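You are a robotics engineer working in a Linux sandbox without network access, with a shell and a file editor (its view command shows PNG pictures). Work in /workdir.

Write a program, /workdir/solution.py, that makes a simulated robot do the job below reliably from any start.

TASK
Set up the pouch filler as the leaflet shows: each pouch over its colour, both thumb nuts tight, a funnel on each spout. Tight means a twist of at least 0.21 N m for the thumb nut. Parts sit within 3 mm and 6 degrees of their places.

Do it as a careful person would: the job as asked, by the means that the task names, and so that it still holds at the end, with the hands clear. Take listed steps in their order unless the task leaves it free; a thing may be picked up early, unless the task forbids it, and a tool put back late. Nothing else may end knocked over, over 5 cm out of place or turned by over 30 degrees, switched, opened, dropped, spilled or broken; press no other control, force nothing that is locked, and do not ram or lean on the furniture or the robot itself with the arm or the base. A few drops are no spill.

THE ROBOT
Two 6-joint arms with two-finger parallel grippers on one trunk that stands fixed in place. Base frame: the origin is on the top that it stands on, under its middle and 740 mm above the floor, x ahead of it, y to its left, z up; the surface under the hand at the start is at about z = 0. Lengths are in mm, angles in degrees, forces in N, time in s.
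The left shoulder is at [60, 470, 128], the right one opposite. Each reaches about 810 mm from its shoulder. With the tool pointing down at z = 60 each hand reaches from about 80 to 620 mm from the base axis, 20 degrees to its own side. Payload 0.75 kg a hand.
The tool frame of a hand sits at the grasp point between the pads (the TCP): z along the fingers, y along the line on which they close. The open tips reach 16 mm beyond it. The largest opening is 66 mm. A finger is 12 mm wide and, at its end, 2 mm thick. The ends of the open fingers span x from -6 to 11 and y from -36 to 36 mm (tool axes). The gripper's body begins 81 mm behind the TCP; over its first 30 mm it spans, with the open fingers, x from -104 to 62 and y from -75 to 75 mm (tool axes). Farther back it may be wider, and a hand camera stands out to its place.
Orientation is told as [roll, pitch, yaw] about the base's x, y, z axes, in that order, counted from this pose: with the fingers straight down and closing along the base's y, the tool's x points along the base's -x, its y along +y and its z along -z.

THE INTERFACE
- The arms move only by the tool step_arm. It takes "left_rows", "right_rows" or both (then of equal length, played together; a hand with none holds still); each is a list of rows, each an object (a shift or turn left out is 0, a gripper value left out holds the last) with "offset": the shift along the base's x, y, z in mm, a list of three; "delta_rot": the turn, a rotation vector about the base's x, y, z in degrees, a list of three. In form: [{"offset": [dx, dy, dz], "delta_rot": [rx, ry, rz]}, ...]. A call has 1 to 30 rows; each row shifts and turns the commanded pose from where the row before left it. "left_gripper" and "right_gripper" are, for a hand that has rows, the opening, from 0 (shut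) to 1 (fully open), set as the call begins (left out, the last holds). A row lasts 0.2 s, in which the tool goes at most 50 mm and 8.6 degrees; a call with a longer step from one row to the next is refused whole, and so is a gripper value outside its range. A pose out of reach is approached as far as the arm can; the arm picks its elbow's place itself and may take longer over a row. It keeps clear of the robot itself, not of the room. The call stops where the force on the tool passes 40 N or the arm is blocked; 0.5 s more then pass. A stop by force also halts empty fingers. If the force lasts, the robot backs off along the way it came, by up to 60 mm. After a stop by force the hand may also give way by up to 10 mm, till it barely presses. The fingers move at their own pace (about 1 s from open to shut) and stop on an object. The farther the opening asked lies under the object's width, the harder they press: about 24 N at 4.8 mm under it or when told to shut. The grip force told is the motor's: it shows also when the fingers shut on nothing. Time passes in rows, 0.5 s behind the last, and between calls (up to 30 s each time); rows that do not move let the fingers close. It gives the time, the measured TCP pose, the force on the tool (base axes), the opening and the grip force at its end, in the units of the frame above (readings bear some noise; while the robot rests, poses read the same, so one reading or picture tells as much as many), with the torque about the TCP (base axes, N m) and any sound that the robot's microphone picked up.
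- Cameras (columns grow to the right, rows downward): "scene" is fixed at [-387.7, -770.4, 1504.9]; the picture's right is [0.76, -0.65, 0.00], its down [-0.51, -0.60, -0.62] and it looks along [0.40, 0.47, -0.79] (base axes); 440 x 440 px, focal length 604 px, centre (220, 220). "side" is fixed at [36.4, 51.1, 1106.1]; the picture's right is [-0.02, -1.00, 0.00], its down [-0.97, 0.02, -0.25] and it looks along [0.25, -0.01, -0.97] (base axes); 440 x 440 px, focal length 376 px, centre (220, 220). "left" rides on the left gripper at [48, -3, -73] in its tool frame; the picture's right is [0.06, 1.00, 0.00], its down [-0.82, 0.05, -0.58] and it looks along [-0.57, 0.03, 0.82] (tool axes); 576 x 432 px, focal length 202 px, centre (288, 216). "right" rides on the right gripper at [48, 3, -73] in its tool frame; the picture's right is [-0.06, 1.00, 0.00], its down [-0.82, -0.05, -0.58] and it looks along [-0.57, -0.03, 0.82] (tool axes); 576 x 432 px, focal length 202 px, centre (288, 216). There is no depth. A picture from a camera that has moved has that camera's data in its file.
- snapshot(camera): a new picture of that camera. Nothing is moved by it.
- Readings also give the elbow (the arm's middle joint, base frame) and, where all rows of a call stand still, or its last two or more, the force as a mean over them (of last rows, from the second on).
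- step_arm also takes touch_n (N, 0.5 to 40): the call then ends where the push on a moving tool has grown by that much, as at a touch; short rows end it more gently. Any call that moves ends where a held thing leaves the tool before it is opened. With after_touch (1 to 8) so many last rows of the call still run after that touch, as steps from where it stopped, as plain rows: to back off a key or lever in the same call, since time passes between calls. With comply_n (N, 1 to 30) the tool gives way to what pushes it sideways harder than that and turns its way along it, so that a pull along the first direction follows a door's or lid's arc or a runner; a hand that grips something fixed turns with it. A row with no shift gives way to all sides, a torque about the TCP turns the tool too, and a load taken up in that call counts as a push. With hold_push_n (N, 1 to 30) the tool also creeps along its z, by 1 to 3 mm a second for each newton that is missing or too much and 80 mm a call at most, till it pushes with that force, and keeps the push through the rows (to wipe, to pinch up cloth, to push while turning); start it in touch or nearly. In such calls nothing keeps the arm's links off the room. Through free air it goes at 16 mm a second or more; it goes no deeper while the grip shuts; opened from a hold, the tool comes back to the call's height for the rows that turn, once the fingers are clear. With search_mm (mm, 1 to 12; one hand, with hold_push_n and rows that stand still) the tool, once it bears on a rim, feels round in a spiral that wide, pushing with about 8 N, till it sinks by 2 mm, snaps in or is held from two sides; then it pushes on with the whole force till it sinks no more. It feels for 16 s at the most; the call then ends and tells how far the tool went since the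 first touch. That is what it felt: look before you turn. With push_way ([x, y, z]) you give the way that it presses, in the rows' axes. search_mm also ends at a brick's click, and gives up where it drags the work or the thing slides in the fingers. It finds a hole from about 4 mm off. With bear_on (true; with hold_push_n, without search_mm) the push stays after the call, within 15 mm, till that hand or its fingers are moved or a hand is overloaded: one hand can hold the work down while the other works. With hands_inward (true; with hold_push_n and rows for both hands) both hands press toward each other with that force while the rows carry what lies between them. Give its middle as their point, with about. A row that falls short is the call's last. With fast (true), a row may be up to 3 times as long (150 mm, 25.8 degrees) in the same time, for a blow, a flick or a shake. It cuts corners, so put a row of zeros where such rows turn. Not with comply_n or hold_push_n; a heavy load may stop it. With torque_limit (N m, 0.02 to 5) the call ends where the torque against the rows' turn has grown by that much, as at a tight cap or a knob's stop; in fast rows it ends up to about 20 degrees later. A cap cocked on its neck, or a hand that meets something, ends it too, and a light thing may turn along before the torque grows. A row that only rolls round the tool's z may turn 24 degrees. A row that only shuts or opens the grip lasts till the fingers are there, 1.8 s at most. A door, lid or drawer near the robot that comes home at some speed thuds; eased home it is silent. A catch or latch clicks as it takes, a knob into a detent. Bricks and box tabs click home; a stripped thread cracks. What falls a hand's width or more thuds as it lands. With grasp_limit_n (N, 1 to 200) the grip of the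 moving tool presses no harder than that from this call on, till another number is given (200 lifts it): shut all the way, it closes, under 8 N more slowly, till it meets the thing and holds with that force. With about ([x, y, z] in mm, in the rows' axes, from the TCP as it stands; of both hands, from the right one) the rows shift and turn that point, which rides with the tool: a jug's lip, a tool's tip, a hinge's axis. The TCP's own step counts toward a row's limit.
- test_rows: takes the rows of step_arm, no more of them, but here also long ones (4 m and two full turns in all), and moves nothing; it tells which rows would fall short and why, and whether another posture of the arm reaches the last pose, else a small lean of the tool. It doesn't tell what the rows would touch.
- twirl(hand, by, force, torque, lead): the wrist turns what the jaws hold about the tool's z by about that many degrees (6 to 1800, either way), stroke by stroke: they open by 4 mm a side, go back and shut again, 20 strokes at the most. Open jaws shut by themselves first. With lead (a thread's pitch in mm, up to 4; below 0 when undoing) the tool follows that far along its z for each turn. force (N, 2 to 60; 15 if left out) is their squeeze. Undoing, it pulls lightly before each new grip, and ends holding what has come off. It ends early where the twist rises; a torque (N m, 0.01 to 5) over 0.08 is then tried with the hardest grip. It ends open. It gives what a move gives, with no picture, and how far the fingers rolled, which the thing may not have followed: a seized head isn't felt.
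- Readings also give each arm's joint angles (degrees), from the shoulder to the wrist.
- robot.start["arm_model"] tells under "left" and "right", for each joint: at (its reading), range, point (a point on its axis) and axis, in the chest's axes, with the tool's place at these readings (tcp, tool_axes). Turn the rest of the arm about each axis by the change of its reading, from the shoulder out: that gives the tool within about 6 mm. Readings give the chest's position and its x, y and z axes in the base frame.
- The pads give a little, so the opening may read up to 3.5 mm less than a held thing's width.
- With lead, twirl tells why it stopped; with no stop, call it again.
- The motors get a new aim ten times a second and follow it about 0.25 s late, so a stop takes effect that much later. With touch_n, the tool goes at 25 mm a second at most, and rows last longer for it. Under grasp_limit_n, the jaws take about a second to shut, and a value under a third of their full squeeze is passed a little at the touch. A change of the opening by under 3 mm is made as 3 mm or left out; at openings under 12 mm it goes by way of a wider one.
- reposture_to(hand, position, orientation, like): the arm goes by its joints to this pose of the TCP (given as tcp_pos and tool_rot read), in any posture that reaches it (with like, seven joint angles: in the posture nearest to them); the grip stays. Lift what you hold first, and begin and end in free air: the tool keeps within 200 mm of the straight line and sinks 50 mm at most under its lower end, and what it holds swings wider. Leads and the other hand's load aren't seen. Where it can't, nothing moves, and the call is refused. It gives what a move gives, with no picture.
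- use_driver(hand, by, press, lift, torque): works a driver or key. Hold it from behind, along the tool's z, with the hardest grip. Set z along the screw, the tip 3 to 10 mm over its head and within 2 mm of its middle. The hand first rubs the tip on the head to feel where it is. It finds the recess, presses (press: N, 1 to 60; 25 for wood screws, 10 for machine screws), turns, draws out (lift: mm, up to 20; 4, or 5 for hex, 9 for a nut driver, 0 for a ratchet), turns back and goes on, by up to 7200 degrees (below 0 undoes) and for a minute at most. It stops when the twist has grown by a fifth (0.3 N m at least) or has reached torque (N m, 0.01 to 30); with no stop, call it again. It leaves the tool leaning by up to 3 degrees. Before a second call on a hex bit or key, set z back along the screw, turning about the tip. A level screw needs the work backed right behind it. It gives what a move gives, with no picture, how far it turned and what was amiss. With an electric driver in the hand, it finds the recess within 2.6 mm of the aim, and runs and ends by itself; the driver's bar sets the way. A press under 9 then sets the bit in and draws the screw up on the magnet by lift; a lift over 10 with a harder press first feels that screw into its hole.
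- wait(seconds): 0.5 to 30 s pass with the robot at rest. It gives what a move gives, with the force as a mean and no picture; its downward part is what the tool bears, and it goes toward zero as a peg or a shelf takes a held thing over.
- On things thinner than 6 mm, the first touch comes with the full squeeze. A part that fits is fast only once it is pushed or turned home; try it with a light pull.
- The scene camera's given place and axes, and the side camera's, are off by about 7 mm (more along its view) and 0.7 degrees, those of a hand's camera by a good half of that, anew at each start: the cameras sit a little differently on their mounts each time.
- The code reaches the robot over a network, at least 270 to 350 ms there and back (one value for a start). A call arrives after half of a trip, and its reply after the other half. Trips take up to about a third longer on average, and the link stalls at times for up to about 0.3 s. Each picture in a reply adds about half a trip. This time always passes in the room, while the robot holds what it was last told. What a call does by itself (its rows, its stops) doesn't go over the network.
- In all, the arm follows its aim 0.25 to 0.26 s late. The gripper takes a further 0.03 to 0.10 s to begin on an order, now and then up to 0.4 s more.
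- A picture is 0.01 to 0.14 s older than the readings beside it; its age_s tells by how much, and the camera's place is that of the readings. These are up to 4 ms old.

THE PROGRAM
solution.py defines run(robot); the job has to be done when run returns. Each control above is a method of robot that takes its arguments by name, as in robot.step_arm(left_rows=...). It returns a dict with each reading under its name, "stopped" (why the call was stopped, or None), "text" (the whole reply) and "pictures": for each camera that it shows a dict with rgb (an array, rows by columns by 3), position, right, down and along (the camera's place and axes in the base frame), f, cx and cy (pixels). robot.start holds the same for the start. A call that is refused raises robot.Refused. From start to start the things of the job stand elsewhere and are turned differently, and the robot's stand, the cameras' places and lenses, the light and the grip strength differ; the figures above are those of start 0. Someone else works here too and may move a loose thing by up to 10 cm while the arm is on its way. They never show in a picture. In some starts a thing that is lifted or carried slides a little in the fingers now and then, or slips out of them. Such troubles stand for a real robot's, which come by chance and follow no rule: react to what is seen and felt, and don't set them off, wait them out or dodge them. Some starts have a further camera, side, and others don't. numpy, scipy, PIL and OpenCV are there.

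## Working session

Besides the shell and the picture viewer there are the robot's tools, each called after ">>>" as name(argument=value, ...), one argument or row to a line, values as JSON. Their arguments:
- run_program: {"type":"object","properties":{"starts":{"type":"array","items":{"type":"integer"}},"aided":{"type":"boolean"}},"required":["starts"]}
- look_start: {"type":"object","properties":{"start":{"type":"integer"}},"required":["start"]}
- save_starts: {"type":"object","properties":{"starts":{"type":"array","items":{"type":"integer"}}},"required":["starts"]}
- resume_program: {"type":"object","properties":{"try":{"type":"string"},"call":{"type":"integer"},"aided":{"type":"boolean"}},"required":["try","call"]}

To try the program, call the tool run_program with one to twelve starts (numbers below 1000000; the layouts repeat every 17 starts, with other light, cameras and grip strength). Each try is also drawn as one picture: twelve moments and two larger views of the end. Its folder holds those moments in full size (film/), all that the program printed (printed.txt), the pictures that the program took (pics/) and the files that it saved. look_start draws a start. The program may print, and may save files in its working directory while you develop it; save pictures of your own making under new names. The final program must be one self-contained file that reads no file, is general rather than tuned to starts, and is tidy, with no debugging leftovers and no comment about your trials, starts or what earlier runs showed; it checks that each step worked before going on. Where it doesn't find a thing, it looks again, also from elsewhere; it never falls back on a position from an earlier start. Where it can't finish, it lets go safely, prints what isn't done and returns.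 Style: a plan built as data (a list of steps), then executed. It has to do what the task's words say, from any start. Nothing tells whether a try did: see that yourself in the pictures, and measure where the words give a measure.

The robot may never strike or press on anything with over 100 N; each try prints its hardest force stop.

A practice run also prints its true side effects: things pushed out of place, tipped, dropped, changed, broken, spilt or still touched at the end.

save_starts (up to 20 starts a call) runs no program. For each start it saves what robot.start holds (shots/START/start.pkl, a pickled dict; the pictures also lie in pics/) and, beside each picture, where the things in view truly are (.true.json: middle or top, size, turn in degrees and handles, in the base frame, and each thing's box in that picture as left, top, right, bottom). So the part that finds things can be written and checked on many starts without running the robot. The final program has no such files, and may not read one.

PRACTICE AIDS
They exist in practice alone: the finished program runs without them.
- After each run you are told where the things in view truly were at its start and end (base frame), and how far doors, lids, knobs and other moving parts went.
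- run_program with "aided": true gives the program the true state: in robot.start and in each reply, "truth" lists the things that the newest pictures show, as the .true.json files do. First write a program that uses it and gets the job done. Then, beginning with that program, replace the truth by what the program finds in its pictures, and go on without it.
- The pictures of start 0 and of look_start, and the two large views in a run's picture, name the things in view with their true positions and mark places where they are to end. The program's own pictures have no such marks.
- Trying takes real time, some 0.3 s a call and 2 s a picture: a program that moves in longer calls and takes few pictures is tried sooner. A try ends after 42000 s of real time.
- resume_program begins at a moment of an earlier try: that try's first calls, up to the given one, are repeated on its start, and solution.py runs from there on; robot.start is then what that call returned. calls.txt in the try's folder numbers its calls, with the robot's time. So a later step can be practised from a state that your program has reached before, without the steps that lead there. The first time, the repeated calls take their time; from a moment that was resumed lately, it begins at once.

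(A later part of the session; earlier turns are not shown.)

```bash
cd /workdir/dev; cat src/i_run.py src/d_finding.py
```

```text
# ------------------------------------------------------------------------- the plan

class Seat:
    """The step that seats a part at a pose on the stand; the seat's mouth is depth above it."""

    def __init__(self, name, at, depth):
        self.name, self.at, self.depth = name, at, depth
        self.words = "seating the %s at %+.0f mm along the stand" % (name, at[X, 3])
        self.thing, self.tries = None, 0

    def done(self, bench):
        return self.thing in bench.seated

    def advance(self, bench, plan):
        if self.accept(bench):
            return
        if not bench.loose(self.name):
            raise Trouble("no loose %s was found" % self.name)
        move = next(filter(None, possible_moves(bench, plan, self)), None)
        if not move:
            raise Trouble("no way to take the %s was found" % self.name)
        print({"seat": "STEP"}.get(move.purpose, move.purpose.upper()), move.thing.name, move.arm.hand, "%.1f" % move.cost, move.pick[:2, 3].round(), move.place[:2, 3].round(), "lean %.0f>%.0f" % (180 - tilt_of(move.pick), 180 - tilt_of(move.place)), "tilt %.0f>%.0f" % (tilt_of(move.thing.pose), tilt_of(move.target)))  #D
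        if move.purpose == "nudge":
            nudge(bench, move)
        elif move.purpose == "relay":
            pick(bench, move)
            put_down(bench, move)
        else:
            pick(bench, move)
            seat(bench, move, self.depth)
            measure(bench, move.arm, move.thing, move.target)
            self.accept(bench)
            self.tries += 1

    def accept(self, bench):
        """Notes a part that sits in the seat. A pouch stands free there; the seat locates the others."""
        target, free = bench.stand.pose @ self.at, self.name in POUCHES
        limits = np.array([2, 3.5]) * min(1 + 0.13 * self.tries, 1.4) if free else (3, 4.5)
        for thing in bench.loose(self.name):
            if sits_at(thing, target, *limits):
                if not free:
                    thing.pose = closest(alike(thing.shape, target), thing.pose)
                self.thing = thing
                bench.note_seated(thing)
        return self.done(bench)


class Tighten:
    """The step that screws the nut of an earlier step down to a pose on the stand."""

    name = None

    def __init__(self, seating, at):
        self.seating, self.at, self.thing = seating, at, None
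        self.words = "tightening the nut at %+.0f mm along the stand" % at[X, 3]

    def done(self, bench):
        return self.thing in bench.seated

    def advance(self, bench, plan):
        nut, target = self.seating.thing, bench.stand.pose @ self.at
        move = bench.planner.move(bench.arms, nut, nut.pose)
        if not move:
            raise Trouble("no way to the nut was found")
        print("TIGHTEN", move.arm.hand)  #D
        approach(bench, move, inv(nut.pose) @ above(move.pick, target[Z, 3] + 1 - nut.pose[Z, 3]))
        screw_down(move.arm)
        let_go(move.arm)
        measure(bench, move.arm, nut, target)
        if sits_at(nut, target, 3, 6, 2.8):
            self.thing, nut.pose = nut, closest(alike(NUT, target), nut.pose)
        bench.note_seated(nut)


class Inspect:
    """The step that checks from all sides that the seated parts are still in their places."""

    name, words = None, "checking the finished filler"

    def __init__(self):
        self.checked = None

    def done(self, bench):
        return self.checked == set(bench.seated)

    def advance(self, bench, plan):
        seated = set(bench.seated)
        bench.review(bench.views_of(bench.stand.pose))
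        if seated != set(bench.seated):
            raise Trouble("a part has left its seat")
        self.checked = seated


def slot_colours(views, stand):
    """Reads the strips on the stand's side: which pouch belongs over each slot."""
    greenness = np.zeros(len(SLOTS_X))
    for view, side in itertools.product(views, (-1, 1)):
        points = carry(stand.pose, np.array([[(x + dx, 65.5 * side, 7) for dx in (-15, 0, 15)] for x in SLOTS_X]))
        pixels, depth = view.project(points)
        facing = side * (view.camera[:3, 3] - stand.pose[:3, 3]) @ stand.pose[:3, 1] > 100
        shown = facing & (depth > 20) & (pixels > 0).all(-1) & (pixels < view.size).all(-1)
        greenness += (shown * (view.share("kale", pixels) - view.share("carrot", pixels))).sum(1)
    print("greenness", greenness)  #D
    return ["kale" if rank < 2 else "carrot" for rank in np.argsort(np.argsort(-greenness))]


def make_plan(colours):
    """The leaflet's steps, in its order."""
    bridge_top = POST_SHOULDER + BRIDGE_THICK
    plan = [Seat("rack", shift(z=8), 6)]
    plan += [Seat(colour, shift(x, 0, 12) @ spin(Z, 90), 36) for colour in POUCHES
             for x, marked in zip(SLOTS_X[::-1], colours[::-1]) if marked == colour]
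    plan.append(Seat("bridge", shift(z=POST_SHOULDER), POST_TOP - POST_SHOULDER))
    for x in (POST_X, -POST_X):
        plan.append(Seat("nut", shift(x, 0, POST_TOP - 4.6), 4.6))
        plan.append(Tighten(plan[-1], shift(x, 0, bridge_top)))
    plan += [Seat("funnel", shift(x, 0, bridge_top - 9.5), 11) for x in SLOTS_X]
    return plan + [Inspect()]


def best_move(bench, later, things, target):
    """The next move that gets one of the things to the target, directly or by way of a spot, or None.

    later is the planner for the scene in which the part is to be seated.
    """
    direct = cheapest(later.move(bench.arms, thing, target) for thing in things)
    if direct and direct.cost < 5:
        return direct
    relay = cheapest(bench.planner.relay(bench.arms, thing, later.without(thing), target) for thing in things)
    return relay if relay and (not direct or relay.cost < direct.cost - 1.5) else direct


def early_move(bench, plan):
    """Thinks the plan through; gives a move for a part that the earlier ones would shut in."""
    later, spoken_for = bench.planner, []
    for step in plan:
        things = [thing for thing in bench.loose(step.name) if thing not in spoken_for]
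        if step.done(bench) or not things:
            continue
        target = bench.stand.pose @ step.at
        if step.name in ("bridge", "nut"):
            move = best_move(bench, later, things, target)
            if move and move.purpose == "relay":
                return move
        else:
            move = cheapest(later.move(bench.arms, thing, target) for thing in things)
        thing = move.thing if move else things[0]
        spoken_for.append(thing)
        later = Planner(bench.room, later.without(thing).things + [Thing(thing.name, thing.shape, target)])
    return None


def strays(bench):
    """The parts that are on the stand but not seated, from the top down."""
    things = [thing for name in PARTS for thing in bench.loose(name)
              if (abs(carry(inv(bench.stand.pose), thing.middle[None])[0, :2]) < (175, 72)).all()]
    return sorted(things, key=lambda thing: -carry(thing.pose, thing.shape.corners)[:, Z].max())


def clearing_move(bench, thing):
    """A move that takes away a loose part which keeps the hands from the thing, or None."""
    planner, arms = bench.planner, bench.arms
    elbow_room = Thing("room", Shape(("pale", lathe((120, 0), (120, 100)))), shift(*thing.middle[:2]))
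    for other in [other for name in PARTS for other in bench.loose(name) if other is not thing]:
        rest = planner.without(other)
        if rest.can_take(arms, thing) or rest.nudge(arms, thing):
            move = planner.relay(arms, other, Planner(bench.room, rest.things + [elbow_room]))
            if move:
                return move
    return None


def possible_moves(bench, plan, step):
    """Moves toward seating the step's part, the most direct kind first; None where a kind has none."""
    planner, arms = bench.planner, bench.arms
    things, target = bench.loose(step.name), bench.stand.pose @ step.at
    for stray in strays(bench):
        if stray in things:
            yield best_move(bench, planner, [stray], target)
        yield planner.relay(arms, stray, planner.without(stray))
    if step is plan[0]:
        yield early_move(bench, plan)
    yield best_move(bench, planner, things, target)
    yield cheapest(planner.relay(arms, thing, planner.without(thing)) for thing in things)
    yield cheapest(planner.nudge(arms, thing) for thing in things)
    for thing in things:
        yield clearing_move(bench, thing)


def free_hand(bench):
    """Takes the working hand up out of whatever it was doing, and sets its load on the table."""
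    arm = bench.busy
    if not arm:
        return
    if arm.held and not arm.bears(arm.held.name):
        bench.forget(arm.held)
        arm.release()
    if not arm.held:
        arm.relax()
        arm.grip(arm.opening + 15)
    arm.rise(8, 22, HOVER)
    if arm.held:
        put_down(bench, bench.planner.set_aside(arm, bench.planner))


def execute(bench, plan):
    """Works through the plan; after trouble it looks the table over again and takes the step up afresh."""
    rounds, shaken = Counter(), False
    while True:
        step = next((step for step in plan if not step.done(bench)), None)
        if not shaken: checkpoint(bench, plan)  #D
        rounds[step] += 1
        if step is None or rounds[step] > 20:
            return
        try:
            if shaken:
                free_hand(bench)
                bench.survey_again()
                shaken = False
                if rounds[step] > 12: return  #D
            else:
                step.advance(bench, plan)
        except Trouble as trouble:
            print("Trouble in %s: %s" % (step.words, trouble))
            shaken = True


def clear_hands(bench):
    """Leaves the hands empty and away from the work."""
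    for _ in range(3):
        try:
            free_hand(bench)
            bench.park()
            break
        except Trouble as trouble:
            print("Trouble in clearing the hands:", trouble)


def read_job(bench):
    """Surveys the table and makes the plan for the colours that the stand is marked with."""
    views = bench.first_survey()
    trace_scene(bench)  #D
    return make_plan(slot_colours(views, bench.stand))


def run(robot):
    bench = Bench(robot)
    if RESUME: return execute(*restore(bench))  #D
    try:
        plan = read_job(bench)
    except Trouble as trouble:
        print("Not done: the whole job, since", trouble)
        return
    execute(bench, plan)
    clear_hands(bench)
    for step in plan:
        if not step.done(bench):
            print("Not done:", step.words)


# ------------------------------------------------------------------- finding things

CELL = 4.0
GRID = np.stack(np.meshgrid(np.arange(-40, 860, CELL), np.arange(-660, 780, CELL), indexing="ij"), -1)
LEVELS = np.array([8.0, 17, 30, 42, 54, 74, 94])
SHOWN = 0.45
UPRIGHT = np.array([20, 20, 2, 0.02, 0.02, 15])
TUMBLED = np.array([20, 20, 10, 12, 12, 15])


def spread_of(thing):
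    return UPRIGHT if tilt_of(thing.pose) < 0.3 else TUMBLED


def top_view(view, image, z):
    """The image laid onto the grid at height z, and how sharp it is there."""
    corner = np.array([[CELL, 0, GRID[0, 0, 0]], [0, CELL, GRID[0, 0, 1]], [0, 0, z], [0, 0, 1]])
    lens = np.array([[view.focal, 0, view.centre[0]], [0, view.focal, view.centre[1]], [0, 0, 1]])
    warp = (lens @ inv(view.camera)[:3] @ corner)[:, [1, 0, 2]]
    laid = cv2.warpPerspective(image, warp, GRID.shape[1::-1], flags=cv2.INTER_LINEAR | cv2.WARP_INVERSE_MAP)
    rows, columns = np.ogrid[:GRID.shape[0], :GRID.shape[1]]
    depth = (warp[2, 0] * columns + warp[2, 1] * rows + warp[2, 2]).astype(np.float32)
    return laid.astype(np.float32) / 255, (depth > 20) * (200 / np.maximum(depth, 200))**2


def evidence(views, colour, levels, known=()):
    """For each level and cell: 1 where all pictures show the colour, -1 where they see through it.

    The parts of the pictures that the known things cover do not count.
    """
    votes, weights = np.zeros((2, len(levels)) + GRID.shape[:2], np.float32)
    for view in views:
        image = np.dstack([view.colours[colour], view.colours["table"], view.open_area(known)])
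        for k, z in enumerate(levels):
            laid, sharpness = top_view(view, image, z)
            weight = sharpness * laid[..., 2]
            votes[k] += weight * (laid[..., 0] - 2 * laid[..., 1])
            weights[k] += weight
    return np.clip(votes / (weights + 0.02), -1, 1)


def stencil(shape, pose, levels):
    """Weights that reward the shape's cross-sections and penalise a fringe around them."""
    half = int(norm(carry(pose, shape.corners)[:, :2], axis=1).max() / CELL) + 4
    steps = CELL * np.arange(-half, half + 1)
    points = np.stack(np.meshgrid(steps, steps, levels, indexing="ij"), -1)
    outside = np.moveaxis(shape.distance(carry(inv(pose), points)), -1, 0)
    inside = outside < 0
    covered = np.minimum.accumulate(outside[::-1])[::-1]
    fringe = (covered > 1) & (covered < 11) & (inside.sum((1, 2)) > 0)[:, None, None]
    return (inside / inside.sum() - 0.6 * fringe / fringe.sum()).astype(np.float32)


def guesses(views, shape, allowed, most, least=0.4):
    """The likeliest poses of a shape that rests on the table in an allowed cell.

    A lying shape looks much the same after a quarter turn, so each is given in all four ways.
    """
    levels = LEVELS[LEVELS < shape.pieces[0][:, 2].max()]
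    layers = evidence(views, shape.colour, levels)
    results = []
    for rest in shape.rests:
        rest = shift(*-carry(rest, shape.centre[None])[0, :2]) @ rest
        poses = shape.headings(rest, min(20, 800 / shape.radius))
        scores = np.array([sum(cv2.filter2D(layer, -1, weights, borderType=cv2.BORDER_CONSTANT)
                               for layer, weights in zip(layers, stencil(shape, pose, levels))
                               if weights.any()) for pose in poses])
        best = np.where(allowed, scores.max(0), -1)
        for _ in range(most):
            cell = np.unravel_index(best.argmax(), best.shape)
            if best[cell] > least:
                ways = turns(90 if tilt_of(rest) > 1 else 360) @ poses[scores[:, cell[0], cell[1]].argmax()]
                results += [(best[cell], pose) for pose in shift(*GRID[cell]) @ ways]
            best[norm(GRID - GRID[cell], axis=-1) < 0.5 * shape.radius] = -1
    return [pose for _, pose in sorted(results, key=lambda result: -result[0])]


def tumbles(views, scene, shape, origin):
    """Likely poses, of any turn and height, for a shape that has fallen from the origin pose."""
    step, random = 8.0, np.random.default_rng(len(views))
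    levels = np.arange(-step, 200, step)
    known = [thing for thing in scene if thing.shape.colour == shape.colour]
    layers = evidence(views, shape.colour, levels, known)
    layers[0] = -1
    points = random.uniform(-1, 1, (3000, 3)) * (shape.corners.max(0) - shape.middle + 12)
    outside = shape.distance(points + shape.middle)
    inner, fringe = points[outside < 0][:60], points[(outside > 3) & (outside < 12)][:60]

    def scores(poses):
        cells = (carry(poses, np.r_[inner, fringe]) - (*GRID[0, 0], -step)) / (CELL, CELL, step)
        values = map_coordinates(layers, np.moveaxis(cells, -1, 0)[[Z, X, Y]], order=1, mode="nearest")
        return values[:, :len(inner)].mean(1) - 0.6 * values[:, len(inner):].mean(1)

    start = origin @ shift(*shape.middle)
    steps = random.normal(size=(12000, 6)) * (90, 90, 0, 100, 100, 100) * random.random((12000, 1))
    steps[:, Z] = -random.random(12000) * start[Z, 3]
    poses = nudged(start, steps)
    straight_down = poses[norm(steps[:, [0, 1, 3, 4, 5]], axis=1).argsort()[:12]]
    poses = poses[scores(poses).argsort()[-120:]]
    for size in np.geomspace(12, 2, 120):
        others = nudged(poses, random.normal(size=(len(poses), 6)) * size * np.repeat([1, 70 / shape.radius], 3))
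        poses = np.where((scores(others) > scores(poses))[:, None, None], others, poses)
    return list(np.r_[poses[scores(poses).argsort()[::-2][:40]], straight_down] @ shift(*-shape.middle))


def overlap(thing, other):
    """Whether the thing's core lies inside the other thing."""
    core = carry(thing.pose, (thing.shape.corners + thing.shape.middle) / 2)
    inside = other.shape.distance(carry(inv(other.pose), core)) < 0
    return inside.mean() > 0.2


def find(views, scene, name, shape, count, poses):
    """Up to count things of this shape, near these poses, that the pictures show and the scene lacks."""
    scored = []
    for pose in poses:
        thing = Thing(name, shape, pose)
        adjust(views, scene, {thing: spread_of(thing)}, (8, 5, 3, 2), steady=True)
        share, size = support(views, scene, thing)
        if share > SHOWN and size > 5 and carry(thing.pose, shape.corners)[:, Z].min() > -3 - shape.rough:
            scored.append(((share - SHOWN) * size, thing))
    trace_find(scored)  #D
    found, twins = [], [thing for thing in scene if thing.shape is shape]
    for _, thing in sorted(scored, key=lambda item: -item[0]):
        if len(found) < count and not any(overlap(thing, other) for other in found + twins):
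            found.append(thing)
    return found


def footprint(things, margin):
    """The cells that lie under these things or within margin of them."""
    mask = np.zeros(GRID.shape[:2], np.uint8)
    for thing in things:
        cells = (carry(thing.pose, thing.shape.corners)[:, 1::-1] - GRID[0, 0, ::-1]) / CELL
        cv2.fillConvexPoly(mask, cv2.convexHull(cells.round().astype(np.int32)), 1)
    return distances(mask) <= margin


def distances(mask):
    """For each cell, how far it is to the nearest cell of the mask."""
    return cv2.distanceTransform((mask == 0).astype(np.uint8), cv2.DIST_L2, 5).clip(0, 999) * CELL


class Room:
    """The walls behind and beside the table, the leaflets before them, and unknown clutter."""

    TRUNK, CLUTTER_HIGH, LEAFLET_HIGH, LEAFLET_DEEP = 45, 112, 265, 193

    def __init__(self, views):
        seen = np.zeros(GRID.shape[:2], np.uint8)
        for view in views:
            laid, sharpness = top_view(view, np.dstack([view.colours["table"], view.open_area()]), 0)
            seen |= (laid[..., 0] > 0.7) & (sharpness * laid[..., 1] > 0.08)
        _, labels, sizes, _ = cv2.connectedComponentsWithStats(seen)
        table = labels == 1 + sizes[1:, cv2.CC_STAT_AREA].argmax()
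        self.back = GRID[table.sum(1) > 12, 0, 0].max()
        self.side = GRID[0, table.sum(0) > 25, 1].max()
        self.leaflets = list(self.find_leaflets(table))
        self.clutter, self.bare, self.lasting = np.full(GRID.shape[:2], 999.0), table, None

    def find_leaflets(self, table):
        """A leaflet leans back from where the table ends well short of the wall."""
        ys, ends = GRID[0, :, 1], np.where(table, GRID[..., 0], 0).max(0)
        short = (ends < self.back - 90) & (ends > self.back - 300)
        for columns in np.split(np.arange(len(ys)), np.flatnonzero(np.diff(short)) + 1):
            if short[columns[0]] and len(columns) > 20:
                slope, foot = siegelslopes(ends[columns], ys[columns])
                corners = [(foot + slope * y + x, y, z) for y in ys[columns[[0, -1]]] + (-8, 8) for x, z
                           in ((0, 0), (self.LEAFLET_DEEP, 0), (self.LEAFLET_DEEP, self.LEAFLET_HIGH))]
                yield Thing("leaflet", Shape(("pale", np.array(corners))), np.eye(4))

    def within(self, margin):
        return (GRID[..., 0] < self.back - margin) & (GRID[..., 1] < self.side - margin)

    def note_clutter(self, views, scene):
        """Notes what covers the table, or dims it as clear plastic does, and is none of the things.

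        The first clutter stays noted, since a fallen part may later lie too close to tell it apart.
        """
        votes, weights = np.zeros((2,) + GRID.shape, np.float32)
        for view in views:
            image = np.dstack([view.colours["table"], view.colours["lit table"], view.open_area(scene)])
            laid, sharpness = top_view(view, image, 0)
            weights += sharpness[..., None] * laid[..., 2:]
            votes += sharpness[..., None] * laid[..., 2:] * laid[..., :2]
        known = footprint(scene, 28)
        self.bare = (votes > 0.45 * weights + 0.01)[..., 0] | known
        others = (votes < 0.45 * weights - 0.01) & (self.within(25) & ~known)[..., None]
        covered, dim = cv2.split(cv2.morphologyEx(others.astype(np.uint8), cv2.MORPH_OPEN, np.ones((6, 6))))
        clutter = distances(dim & (distances(covered) < 100)) - 4
        self.lasting = clutter if self.lasting is None else self.lasting
        self.clutter = np.minimum(clutter, self.lasting)
```

```bash
cd /workdir/dev; cat src/a_geometry.py src/b_shapes.py; cat tracing.py harness.py
```

```text
"""Sets up the pouch filler: rack, pouches, bridge, thumb nuts and funnels.

Both hand cameras first survey the table. One fit of the things' outlines to all these
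pictures gives the things' poses and the errors of the arms' readings. The job is then
a list of steps, each of which picks one part, seats it and checks the result in new
pictures. Lengths are in mm, angles in degrees; poses are 4 x 4 matrices.
"""
import itertools
from collections import Counter, namedtuple

import cv2
import numpy as np
from scipy.ndimage import map_coordinates
from scipy.sparse.csgraph import dijkstra
from scipy.spatial import ConvexHull
from scipy.spatial.transform import Rotation
from scipy.stats import siegelslopes


# ---------------------------------------------------------------------------- poses

X, Y, Z = 0, 1, 2
UP = np.array([0.0, 0.0, 1.0])
inv = np.linalg.inv
norm = np.linalg.norm


def shift(x=0.0, y=0.0, z=0.0):
    pose = np.eye(4)
    pose[:3, 3] = x, y, z
    return pose


def spin(axis, degrees):
    """The turn about one axis; an array of angles gives an array of poses."""
    angle = np.radians(degrees)
    pose = np.zeros(np.shape(angle) + (4, 4)) + np.eye(4)
    i, j = (axis + 1) % 3, (axis + 2) % 3
    pose[..., i, i] = pose[..., j, j] = np.cos(angle)
    pose[..., j, i], pose[..., i, j] = np.sin(angle), -np.sin(angle)
    return pose


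def turns(step):
    return spin(Z, np.arange(0, 360, step))


def carry(pose, points):
    return points @ np.swapaxes(pose[..., :3, :3], -1, -2) + pose[..., None, :3, 3]


def nudged(pose, step):
    """The pose shifted by step[:3] and turned about its own origin by step[3:]."""
    result = pose + np.zeros(step.shape[:-1] + (4, 4))
    result[..., :3, :3] = Rotation.from_rotvec(np.radians(step[..., 3:])).as_matrix() @ pose[..., :3, :3]
    result[..., :3, 3] += step[..., :3]
    return result


def gap(start, end):
    """The step that nudges start into end."""
    turn = Rotation.from_matrix(end[:3, :3] @ start[:3, :3].T).as_rotvec(degrees=True)
    return np.r_[end[:3, 3] - start[:3, 3], turn]


def tilt_of(pose):
    return np.degrees(np.arccos(np.clip(pose[2, 2], -1, 1)))


def heading_of(pose):
    return np.degrees(np.arctan2(pose[1, 0], pose[0, 0]))


def unit(vectors):
    return vectors / (norm(vectors, axis=-1, keepdims=True) + 1e-12)


# ----------------------------------------------------------------------- kinematics

UPPER_ARM, ELBOW_OFFSET, FOREARM, HAND = 300.0, 59.55, 300.0, 199.8
FINGERS_DOWN = spin(Y, 180)
JOINT_LOW = np.array([-170, -95, 35, -130, 12, -168])
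JOINT_HIGH = np.array([170, 64, 168, 130, 120, 168])


class Chain:
    """One arm's kinematics, with the errors of its readings and of its camera's mount.

    error holds six joint offsets, the shoulder's shift and the mount's shift and turn.
    """

    SPREAD = np.array([1, 1, 1, 3, 2, 3, 3, 3, 3, 5, 5, 5, 0.5, 0.5, 0.5])

    def __init__(self, side, mount):
        self.side = side
        self.shoulder = np.array([60.0, 470.0 * side, 128.0])
        self.signs = np.array([-side, 1, 1, -side, 1, -side])
        self.given_mount = mount
        self.error = np.zeros(15)

    def frames(self, joints):
        """The poses of the six links and of the tool, as the readings tell them."""
        q = np.moveaxis(joints * self.signs, -1, 0)
        links = [shift(*self.shoulder) @ spin(Z, q[0]), spin(Y, q[1]),
                 shift(ELBOW_OFFSET, 0, UPPER_ARM) @ spin(Y, q[2] - 90),
                 shift(FOREARM) @ spin(X, q[3]), spin(Y, q[4]), spin(X, q[5]),
                 shift(HAND) @ spin(Y, 90)]
        return list(itertools.accumulate(links, np.matmul))

    def solve(self, tool):
        """The joint angles that read as this tool pose; NaN where it is out of reach."""
        x, y, z = np.moveaxis(tool[..., :3, 3] - HAND * tool[..., :3, 2] - self.shoulder, -1, 0)
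        reach, upper = np.hypot(x, y), np.hypot(UPPER_ARM, ELBOW_OFFSET)
        crank = np.arctan2(ELBOW_OFFSET, UPPER_ARM)
        cosine = (reach**2 + z**2 - upper**2 - FOREARM**2) / (2 * upper * FOREARM)
        bend = np.arccos(np.where(abs(cosine) <= 1, cosine, np.nan))
        lean = np.arctan2(reach, z) - np.arctan2(FOREARM * np.sin(bend), upper + FOREARM * cosine)
        arm = np.degrees([np.arctan2(y, x), lean - crank, bend + crank])
        m = spin(Y, 90 - arm[1] - arm[2]) @ spin(Z, -arm[0]) @ tool @ spin(Y, -90)
        wrist = np.degrees([np.arctan2(m[..., 1, 0], -m[..., 2, 0]),
                            np.arccos(np.clip(m[..., 0, 0], -1, 1)),
                            np.arctan2(m[..., 0, 1], m[..., 0, 2])])
        return np.moveaxis(np.concatenate([arm, wrist]), 0, -1) * self.signs

    def true_frames(self, joints):
        return [shift(*self.error[6:9]) @ f for f in self.frames(joints + self.error[:6])]

    def true_tool(self, joints):
        return self.true_frames(joints)[-1]

    def joints_for(self, tool):
        """The joint readings at which the tool truly has this pose."""
        return self.solve(shift(*-self.error[6:9]) @ tool) - self.error[:6]

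    @property
    def mount(self):
        return nudged(self.given_mount, self.error[9:])


def read_tool(reading, hand):
    pose = shift(*reading[hand + "_tcp_pos"])
    pose[:3, :3] = Rotation.from_euler("xyz", reading[hand + "_tool_rot"], degrees=True).as_matrix()
    return pose @ FINGERS_DOWN


def read_camera(picture):
    pose = shift(*picture["position"])
    axes = np.array([picture["right"], picture["down"], picture["along"]]).T
    u, _, v = np.linalg.svd(axes)
    pose[:3, :3] = u @ v
    return pose


# --------------------------------------------------------------------------- shapes

def block(length, width, low, high, x=0.0, y=0.0):
    return np.array(list(itertools.product(
        (x - length / 2, x + length / 2), (y - width / 2, y + width / 2), (low, high))))


def circle(radius, z, x=0.0, y=0.0, sides=24):
    angle = np.arange(sides) * 2 * np.pi / sides
    return np.c_[x + radius * np.cos(angle), y + radius * np.sin(angle), np.full(sides, z)]


def lathe(*profile, **where):
    """The corners of a round piece whose profile is given as (radius, z) pairs."""
    return np.concatenate([circle(radius, z, **where) for radius, z in profile])


def rim(radius, z, x, sides):
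    """Edge samples of the upper rim of a round hole."""
    out, up = circle(1, 0, sides=sides), np.tile(UP, (sides, 1))
    stretch = np.cross(up, out) * 2 * np.pi * radius / sides
    return np.stack([circle(radius, z, x, sides=sides), stretch, -out, up], 1)


def edge_samples(hull, spacing=5.0):
    """Points on a convex piece's edges, each with its stretch of edge and both face normals."""
    samples = []
    normals = hull.equations[:, :3]
    for face, corners in enumerate(hull.simplices):
        for corner, other in enumerate(hull.neighbors[face]):
            if other > face and normals[face] @ normals[other] < 0.99999:
                start, end = hull.points[np.delete(corners, corner)]
                count = int(norm(end - start) / spacing) + 1
                step = (end - start) / count
                samples += [(start + step * (k + 0.5), step, normals[face], normals[other])
                            for k in range(count)]
    return np.array(samples)


class Shape:
    """A union of convex pieces, each of one colour, standing on z = 0.

    Only those edges of the pieces that `trusted` picks are looked for in pictures; the real
    outline is within rough of them. rests are the poses in which it may lie about. Turned
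    by period about z, it looks the same.
    """

    def __init__(self, *pieces, holes=(), trusted=None, rests=(np.eye(4),), period=180, rough=1.0):
        self.colour, self.rests = pieces[0][0].replace("white", "pale"), rests
        self.period, self.rough = period, rough
        hulls = [ConvexHull(corners) for _, corners in pieces]
        planes = [np.unique(hull.equations.round(5), axis=0) for hull in hulls]
        self.planes = np.concatenate(planes)
        self.firsts = np.cumsum([0] + [len(p) for p in planes[:-1]])
        self.piece_colours = np.array([colour for colour, _ in pieces])
        self.pieces = [corners for _, corners in pieces]
        self.corners = np.concatenate(self.pieces)
        self.feet = self.corners[self.corners[:, Z] < 1]
        self.middle = (self.corners.min(0) + self.corners.max(0)) / 2
        self.centre = (self.pieces[0].min(0) + self.pieces[0].max(0)) / 2
        self.radius = norm(self.corners - self.middle, axis=1).max()
        self.long = self.radius > 100
        samples = [edge_samples(hull) for hull in hulls]
        skin = np.concatenate([self.corners] + [s[:, 0] for s in samples])
        self.skin = skin[np.unique(skin // 14, axis=0, return_index=True)[1]]
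        if trusted:
            samples = [s[trusted(*s[:, 0].T)] for s in samples]
        self.samples = np.concatenate(samples + list(holes))
        counts = [len(s) for s in samples] + [len(h) for h in holes]
        self.colours = np.repeat(list(self.piece_colours) + [self.colour] * len(holes), counts)
        self.in_hole = np.repeat([False] * len(samples) + [True] * len(holes), counts)

    def headings(self, rest, step):
        """The ways, step degrees apart, in which it can be turned about the vertical in this rest."""
        return spin(Z, np.arange(0, 360 if tilt_of(rest) > 1 else self.period or 1, step)) @ rest

    def distance(self, points):
        """How far the points are outside the shape, at least."""
        heights = points @ self.planes[:, :3].T + self.planes[:, 3]
        return np.maximum.reduceat(heights, self.firsts, axis=-1).min(-1)

    def hides(self, eye, points, margin, colours=None):
        """Which points lie behind the shape, or before a piece of it that has their colour."""
        start = self.planes[:, :3] @ eye + self.planes[:, 3] - margin
        rate = (points - eye) @ self.planes[:, :3].T + 1e-9
        enter = np.maximum.reduceat(np.where(rate < 0, -start / rate, 0), self.firsts, axis=1)
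        leave = np.minimum.reduceat(np.where(rate > 0, -start / rate, 99), self.firsts, axis=1)
        counts = enter < 1
        if colours is not None:
            counts |= colours[:, None] == self.piece_colours
        return ((np.maximum(enter, 0) < leave) & counts).any(1)


def lying(turn, corners):
    """The pose in which a shape, turned like this, rests on the table."""
    return shift(z=-carry(turn, corners)[:, 2].min()) @ turn


def pouch_shape(colour):
    along = np.sin(np.linspace(0, 2 * np.pi, 16, endpoint=False))
    along = np.arcsin(along) / (np.pi / 2)
    across = np.where(abs(np.arange(16) - 8) < 4, -1, 1) * (1 - along**2)
    sections = ((0, 37.8, 15), (25, 40.6, 18.7), (55, 43.4, 13.5), (80, 44.9, 4.9), (98, 43, 1.3))
    body = np.concatenate([np.c_[half_width * along, half_depth * across, np.full(16, z)]
                           for z, half_width, half_depth in sections])
    body = carry(spin(Z, -0.8), body)
    return Shape((colour, body), ("pale", lathe((7.9, 101.6), (7.9, 106.4), sides=16)),
                 ("pale", lathe((4.55, 106.4), (4.55, 118.1), sides=16)),
                 rests=(np.eye(4), lying(spin(X, 98), body)), rough=2.2)


def finger_shape(sign):
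    """A finger in the tool frame, with its gripping face at y = 0."""
    blade = np.array([(9, 0.3, 16.7), (-1.3, 0, 15.9), (-1.3, 2, 15.9), (-27.6, 7.3, -57),
                      (9.4, 38, -37), (-22, 30, -57)])
    pieces = blade, block(50, 66, -68, -41, y=41), np.r_[blade[[0, 3, 4]], [(22, 8, -46)]]
    return Shape(*[("dark", piece * (1, sign, 1)) for piece in pieces],
                 trusted=lambda x, y, z: (z > -25) & (abs(y) < 14))


POST_X, POST_SHOULDER, POST_TOP, DECK = 150.0, 119.3, 141.0, 14.0
SLOTS_X = 57.0 * np.array([-1.5, -0.5, 0.5, 1.5])
BRIDGE_THICK = 10.0

STAND = Shape(
    ("pale", block(334.9, 130.1, 0, DECK)),
    *[("pale", lathe((radius, low), (radius, high), x=x, sides=12)) for x in (-POST_X, POST_X)
      for radius, low, high in ((8, DECK, POST_SHOULDER), (3.9, POST_SHOULDER, 140.4))],
    trusted=lambda x, y, z: (z > 110) | (z > DECK - 0.01) & ((abs(x) > 165) | (abs(y) > 60)))
RACK = Shape(("white", block(235.7, 103, 0, 40.3)), trusted=lambda x, y, z: z > 25)
BRIDGE = Shape(("blue", block(336.3, 44, 0, BRIDGE_THICK)), trusted=lambda x, y, z: z > 1,
               holes=[rim(12.65, BRIDGE_THICK, x, 16) for x in SLOTS_X]
               + [rim(5.1, BRIDGE_THICK, x, 8) for x in (-POST_X, POST_X)])
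KNOB = lathe((15.2, 6), (15.2, 19.2), sides=8)
NUT = Shape(("dark", KNOB), ("brass", lathe((9, 0), (9, 6), sides=8)), period=45,
            trusted=lambda x, y, z: (np.hypot(x, y) > 12) | (z < 1),
            rests=(np.eye(4), lying(spin(Y, 90) @ spin(Z, 22.5), KNOB)))
FUNNEL_PIECES = [lathe((26.3, 56.3), (26.3, 40), (13.5, 18)), lathe((15.8, 9.5), (15.8, 17)),
                 lathe((10.5, 0), (10.5, 18))]
FUNNEL = Shape(*[("pale", piece) for piece in FUNNEL_PIECES], period=0,
               rests=(np.eye(4), lying(spin(Y, 72), np.concatenate(FUNNEL_PIECES))))
POUCHES = {colour: pouch_shape(colour) for colour in ("kale", "carrot")}
HOLDER = Shape(("dark", block(134.7, 134.7, 0, 13.7)), trusted=lambda x, y, z: z > 13, period=90)
FINGERS = {sign: finger_shape(sign) for sign in (-1, 1)}
PAD = np.array([3.8, 0.0, 12.3])


class Thing:
    """A shape with a pose: in the base frame, or in the tool frame of the arm that bears it."""

    def __init__(self, name, shape, pose, bearer=None):
        self.name, self.shape, self.pose, self.bearer = name, shape, pose, bearer
        self.error = np.zeros(6)

    @property
    def middle(self):
        return carry(self.pose, self.shape.middle[None])[0]

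    def top_over(self, points):
        """The points of its upper side above or below these, and of the table where it has none."""
        columns = points[:, None] * (1, 1, 0) + np.outer(np.arange(self.middle[Z] + 60, 0, -1), UP)
        inside = self.shape.distance(carry(inv(self.pose), columns)) < 0
        return columns[np.arange(len(points)), np.where(inside.any(1), inside.argmax(1), -1)]

    @property
    def pivot(self):
        """The frame in which its pose is in doubt: upright at its origin, or along it at the pads."""
        if self.bearer:
            return shift(*PAD) @ spin(Y, np.degrees(np.arctan2(self.pose[0, 2], self.pose[2, 2])))
        return shift(*self.pose[:3, 3])


TR=[]
def draw(v,scene,k=1,reach=2.5):
    im=cv2.resize(v.image[...,:3].astype(np.uint8),None,fx=k,fy=k,interpolation=cv2.INTER_CUBIC)
    for t in scene+v.fingers:
        if t.bearer not in(None,v.arm) or t.name=='leaflet': continue
        m=v.match(t,scene,reach)
        if m:
            for p,f,o in zip(v.project(m.points)[0],m.found,m.offsets):
                cv2.circle(im,tuple(np.round(((p+.5)*k-.5)*8).astype(int)),7 if k>1 else 5,(0,255,0) if f and abs(o)<.7 else (255,255,0) if f else (255,0,0),-1,shift=3)
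    return im
TN={'funnel':'small funnel','kale':'kale pouch','carrot':'carrot pouch'}
def err(t,p):
    mid=carry(p,t.shape.middle[None])[0]
    c=[x for x in LOG.truth or [] if TN.get(t.name,t.name) in x['name']]
    if not c: return ''
    c=min(c,key=lambda x:norm(x['centre']-mid)); d=(heading_of(p)-c['yaw']+90)%180-90
    return ' e%s y%.1f t%.1f/%s'%((mid-c['centre']-GAUGE).round(1),d if t.shape.period>45 else 0,tilt_of(p),c['tilt'])
GAUGE=np.zeros(3)
def trace(bench,view,*things):
    out=''; tag=__import__('sys')._getframe(2).f_code.co_name
    if tag=='views_of': return
    if tag=='seat' or tag=='measure': things=(max([bench.stand,*bench.seated],key=lambda t:support([view],bench.scene,t)[1]),)+things
    for t in things:
        if t: out+=' %s s%.2f/%d'%(t.name,*support([view],bench.scene,t))+err(t,view.tool@t.pose if t.bearer else t.pose)
    n=len(LOG.log)-1+BASE; print(' %d %s'%(n,tag),out,'slip',view.arm.slip.round(1))
    cv2.imwrite('t%03d_%s.jpg'%(n,tag),draw(view,bench.scene,2)[...,::-1])
def trace_survey(t,share,size):
    if share<.6: print('  survey',t.name,t.middle.round(),'%.2f/%d'%(share,size))
def trace_scene(b):
    global GAUGE
    c=[x for e in LOG.log if isinstance(e[2],dict) for x in e[2].get('truth') or [] if 'stand' in x['name']]
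    if c and b.stand: GAUGE=np.r_[(b.stand.middle-c[-1]['centre'])[:2],0]
    print('scene',*['%s%s%s'%(t.name[:3],t.middle[:2].round().astype(int),'T%d'%tilt_of(t.pose) if tilt_of(t.pose)>3 else '') for t in b.scene if t not in b.seated and t.name in KINDS],'gauge',GAUGE[:2].round(1))
BASE=0
def checkpoint(b,plan):
    n=len(LOG.log)-1+BASE; i=lambda t:b.scene.index(t) if t in b.scene else None
    D=dict(n=n,gauge=GAUGE,arms=[{k:v for k,v in a.__dict__.items() if k not in('robot','held')} for a in b.arms],busy=b.busy and b.busy.hand,
      scene=[(t.name,t.pose,t.shape.corners if t.name=='leaflet' else None) for t in b.scene],seated={i(t):p for t,p in b.seated.items()},
      room={k:v for k,v in b.room.__dict__.items() if k!='leaflets'},plan=[(s.name,i(getattr(s,'thing',None))) for s in plan])
    _pk.dump(D,open('cp%03d.pkl'%n,'wb')); print('cp',n,end=' ')
def restore(b,path=None):
    global GAUGE,BASE
    D=_pk.load(open(path or RESUME,'rb')); GAUGE=D['gauge']; BASE=D['n']
    for a,d in zip(b.arms,D['arms']): a.__dict__.update(d)
    b.busy=next((a for a in b.arms if a.hand==D['busy']),None)
    b.scene=[Thing(n,Shape(('pale',c)) if n=='leaflet' else KINDS[n][0],p) for n,p,c in D['scene']]
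    b.seated={b.scene[i]:p for i,p in D['seated'].items()}; b.stand=b.loose('stand')[0]
    b.room=Room.__new__(Room); b.room.lasting=None; b.room.__dict__.update(D['room'])
    plan=make_plan(['carrot','carrot','kale','kale'])
    for s,(n,i) in zip(plan,D['plan']): s.thing=None if i is None else b.scene[i]
    return b,plan
FINDS=[]
def trace_find(scored): FINDS[:]=sorted(scored,key=lambda x:-x[0])


import pickle as _pk, time as _time, traceback as _tb, builtins as _bi
np.set_printoptions(precision=2,suppress=True,linewidth=170)
_OUT=open('out.txt','w')
def print(*a,**k):
    _bi.print(*a,**k,file=_OUT,flush=True)
    m=' '.join(map(str,a))
    if m.startswith(('Trouble','Traceback','VERDICT')) or m.startswith('Not done') and not _F.get('said'):
        _F['said']=_F.get('said') or m.startswith('Not done')
        _bi.print('%d:'%(len(LOG.log)-1+BASE),m.replace('Trouble in seating the ','').replace(' mm along the stand','').replace('; the commanded pose is now the measured one',''))
class Logged:
    def __init__(s,robot):
        s._r=robot; s.start=robot.start; s.Refused=robot.Refused; s.log=[('start',{},robot.start)]; s.truth={}
    def __getattr__(s,n):
        f=getattr(s._r,n)
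        def g(**k):
            try: r=f(**k)
            except s.Refused as e:
                s.log.append((n,k,str(e))); raise
            s.log.append((n,k,{**r,'pictures':{c:{a:b for a,b in p.items() if a!='rgb'} for c,p in (r.get('pictures') or {}).items()}}))
            if r.get('truth'): s.truth=r['truth']
            return r
        return g
def verdict(T):
    st=[t for t in T if 'stand' in t['name']]
    if not st: return ''
    S=shift(*st[0]['centre'][:2],0)@spin(Z,st[0]['yaw']%180); out=[]
    for t in T:
        k=[k for k in ('rack','bridge','pouch','nut','small funnel') if k in t['name']]
        if not k: continue
        k=k[0]; p=carry(inv(S),np.array([t['centre']]))[0]
        xs={'rack':[0],'bridge':[0],'nut':[-150,150]}.get(k,SLOTS_X); x=min(xs,key=lambda x:abs(x-p[0]))
        d=p-(x,0,{'rack':28,'bridge':124,'pouch':72,'nut':139}.get(k,148)); y=(t['yaw']-st[0]['yaw']+90*(k=='pouch')+90)%180-90 if k in('rack','bridge','pouch') else 0
        out.append('%s%.1f%s%s'%(k[-6:][0],norm(d),'y%d'%y if abs(y)>1 else '','t%d'%t['tilt'] if t['tilt']>1 else ''))
    return ' '.join(out)
_play=Arm.play; _F=dict(thing=None,left=0,rng=None,n=0)
def _faulty(s,poses,opening=None,**o):
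    if FAULTS and s.held and opening is None and len(poses)>=5:
        rng=_F['rng']=_F['rng'] or np.random.default_rng(int(abs(LOG.start['left_tcp_pos'][1]*1000+LOG.start['right_tcp_pos'][0]*10))+FAULTS[2])
        if _F['thing']!=id(s.held.pose) and _F['thing'] is not s.held or _F.get('free'):
            _F.update(thing=s.held,free=False,left=int(rng.integers(2,6)) if rng.random()<FAULTS[0] and _F['n']<FAULTS[1] else -1)
        _F['left']-=1
        if _F['left']==0:
            _F['n']+=1; _play(s,poses[:int(rng.integers(1,len(poses)+1))]); _play(s,[s.aim]*3,min(s.opening+16,66)); _play(s,[s.aim]*3,0)
            raise Trouble('INJECTED drop of %s at %s'%(s.held.name,(s.tool@s.held.pose)[:3,3].round()))
    if not s.held: _F['free']=True
    return _play(s,poses,opening,**o)
Arm.play=_faulty
_possible=possible_moves
def possible_moves(b,plan,step):
    if FAULTS and FAULTS[3:]:
        for t in b.loose(step.name):
            if tilt_of(t.pose)>60 and t not in strays(b) and not _F.get(t.name): _F[t.name]=1; yield b.planner.nudge(b.arms,t)
    yield from _possible(b,plan,step)
_nudge=nudge
def nudge(b,m):
    T=lambda:[(x['centre'],x['tilt']) for x in LOG.truth or [] if TN.get(m.thing.name,m.thing.name) in x['name'] and norm(x['centre']-m.thing.middle)<110]
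    A=T(); _nudge(b,m); print('VERDICT nudge',m.thing.name,(m.place-m.pick)[:3,3].round(),A,T())
_run=run
def run(robot):
    r=Logged(robot); globals()['LOG']=r; t0=_time.process_time()
    try: _run(r)
    except Exception: print('Traceback',_tb.format_exc()[-900:])
    finally: _pk.dump(r.log,open('log.pkl','wb'))
    print('VERDICT',verdict(r.truth),'cpu %.0f'%(_time.process_time()-t0))
```

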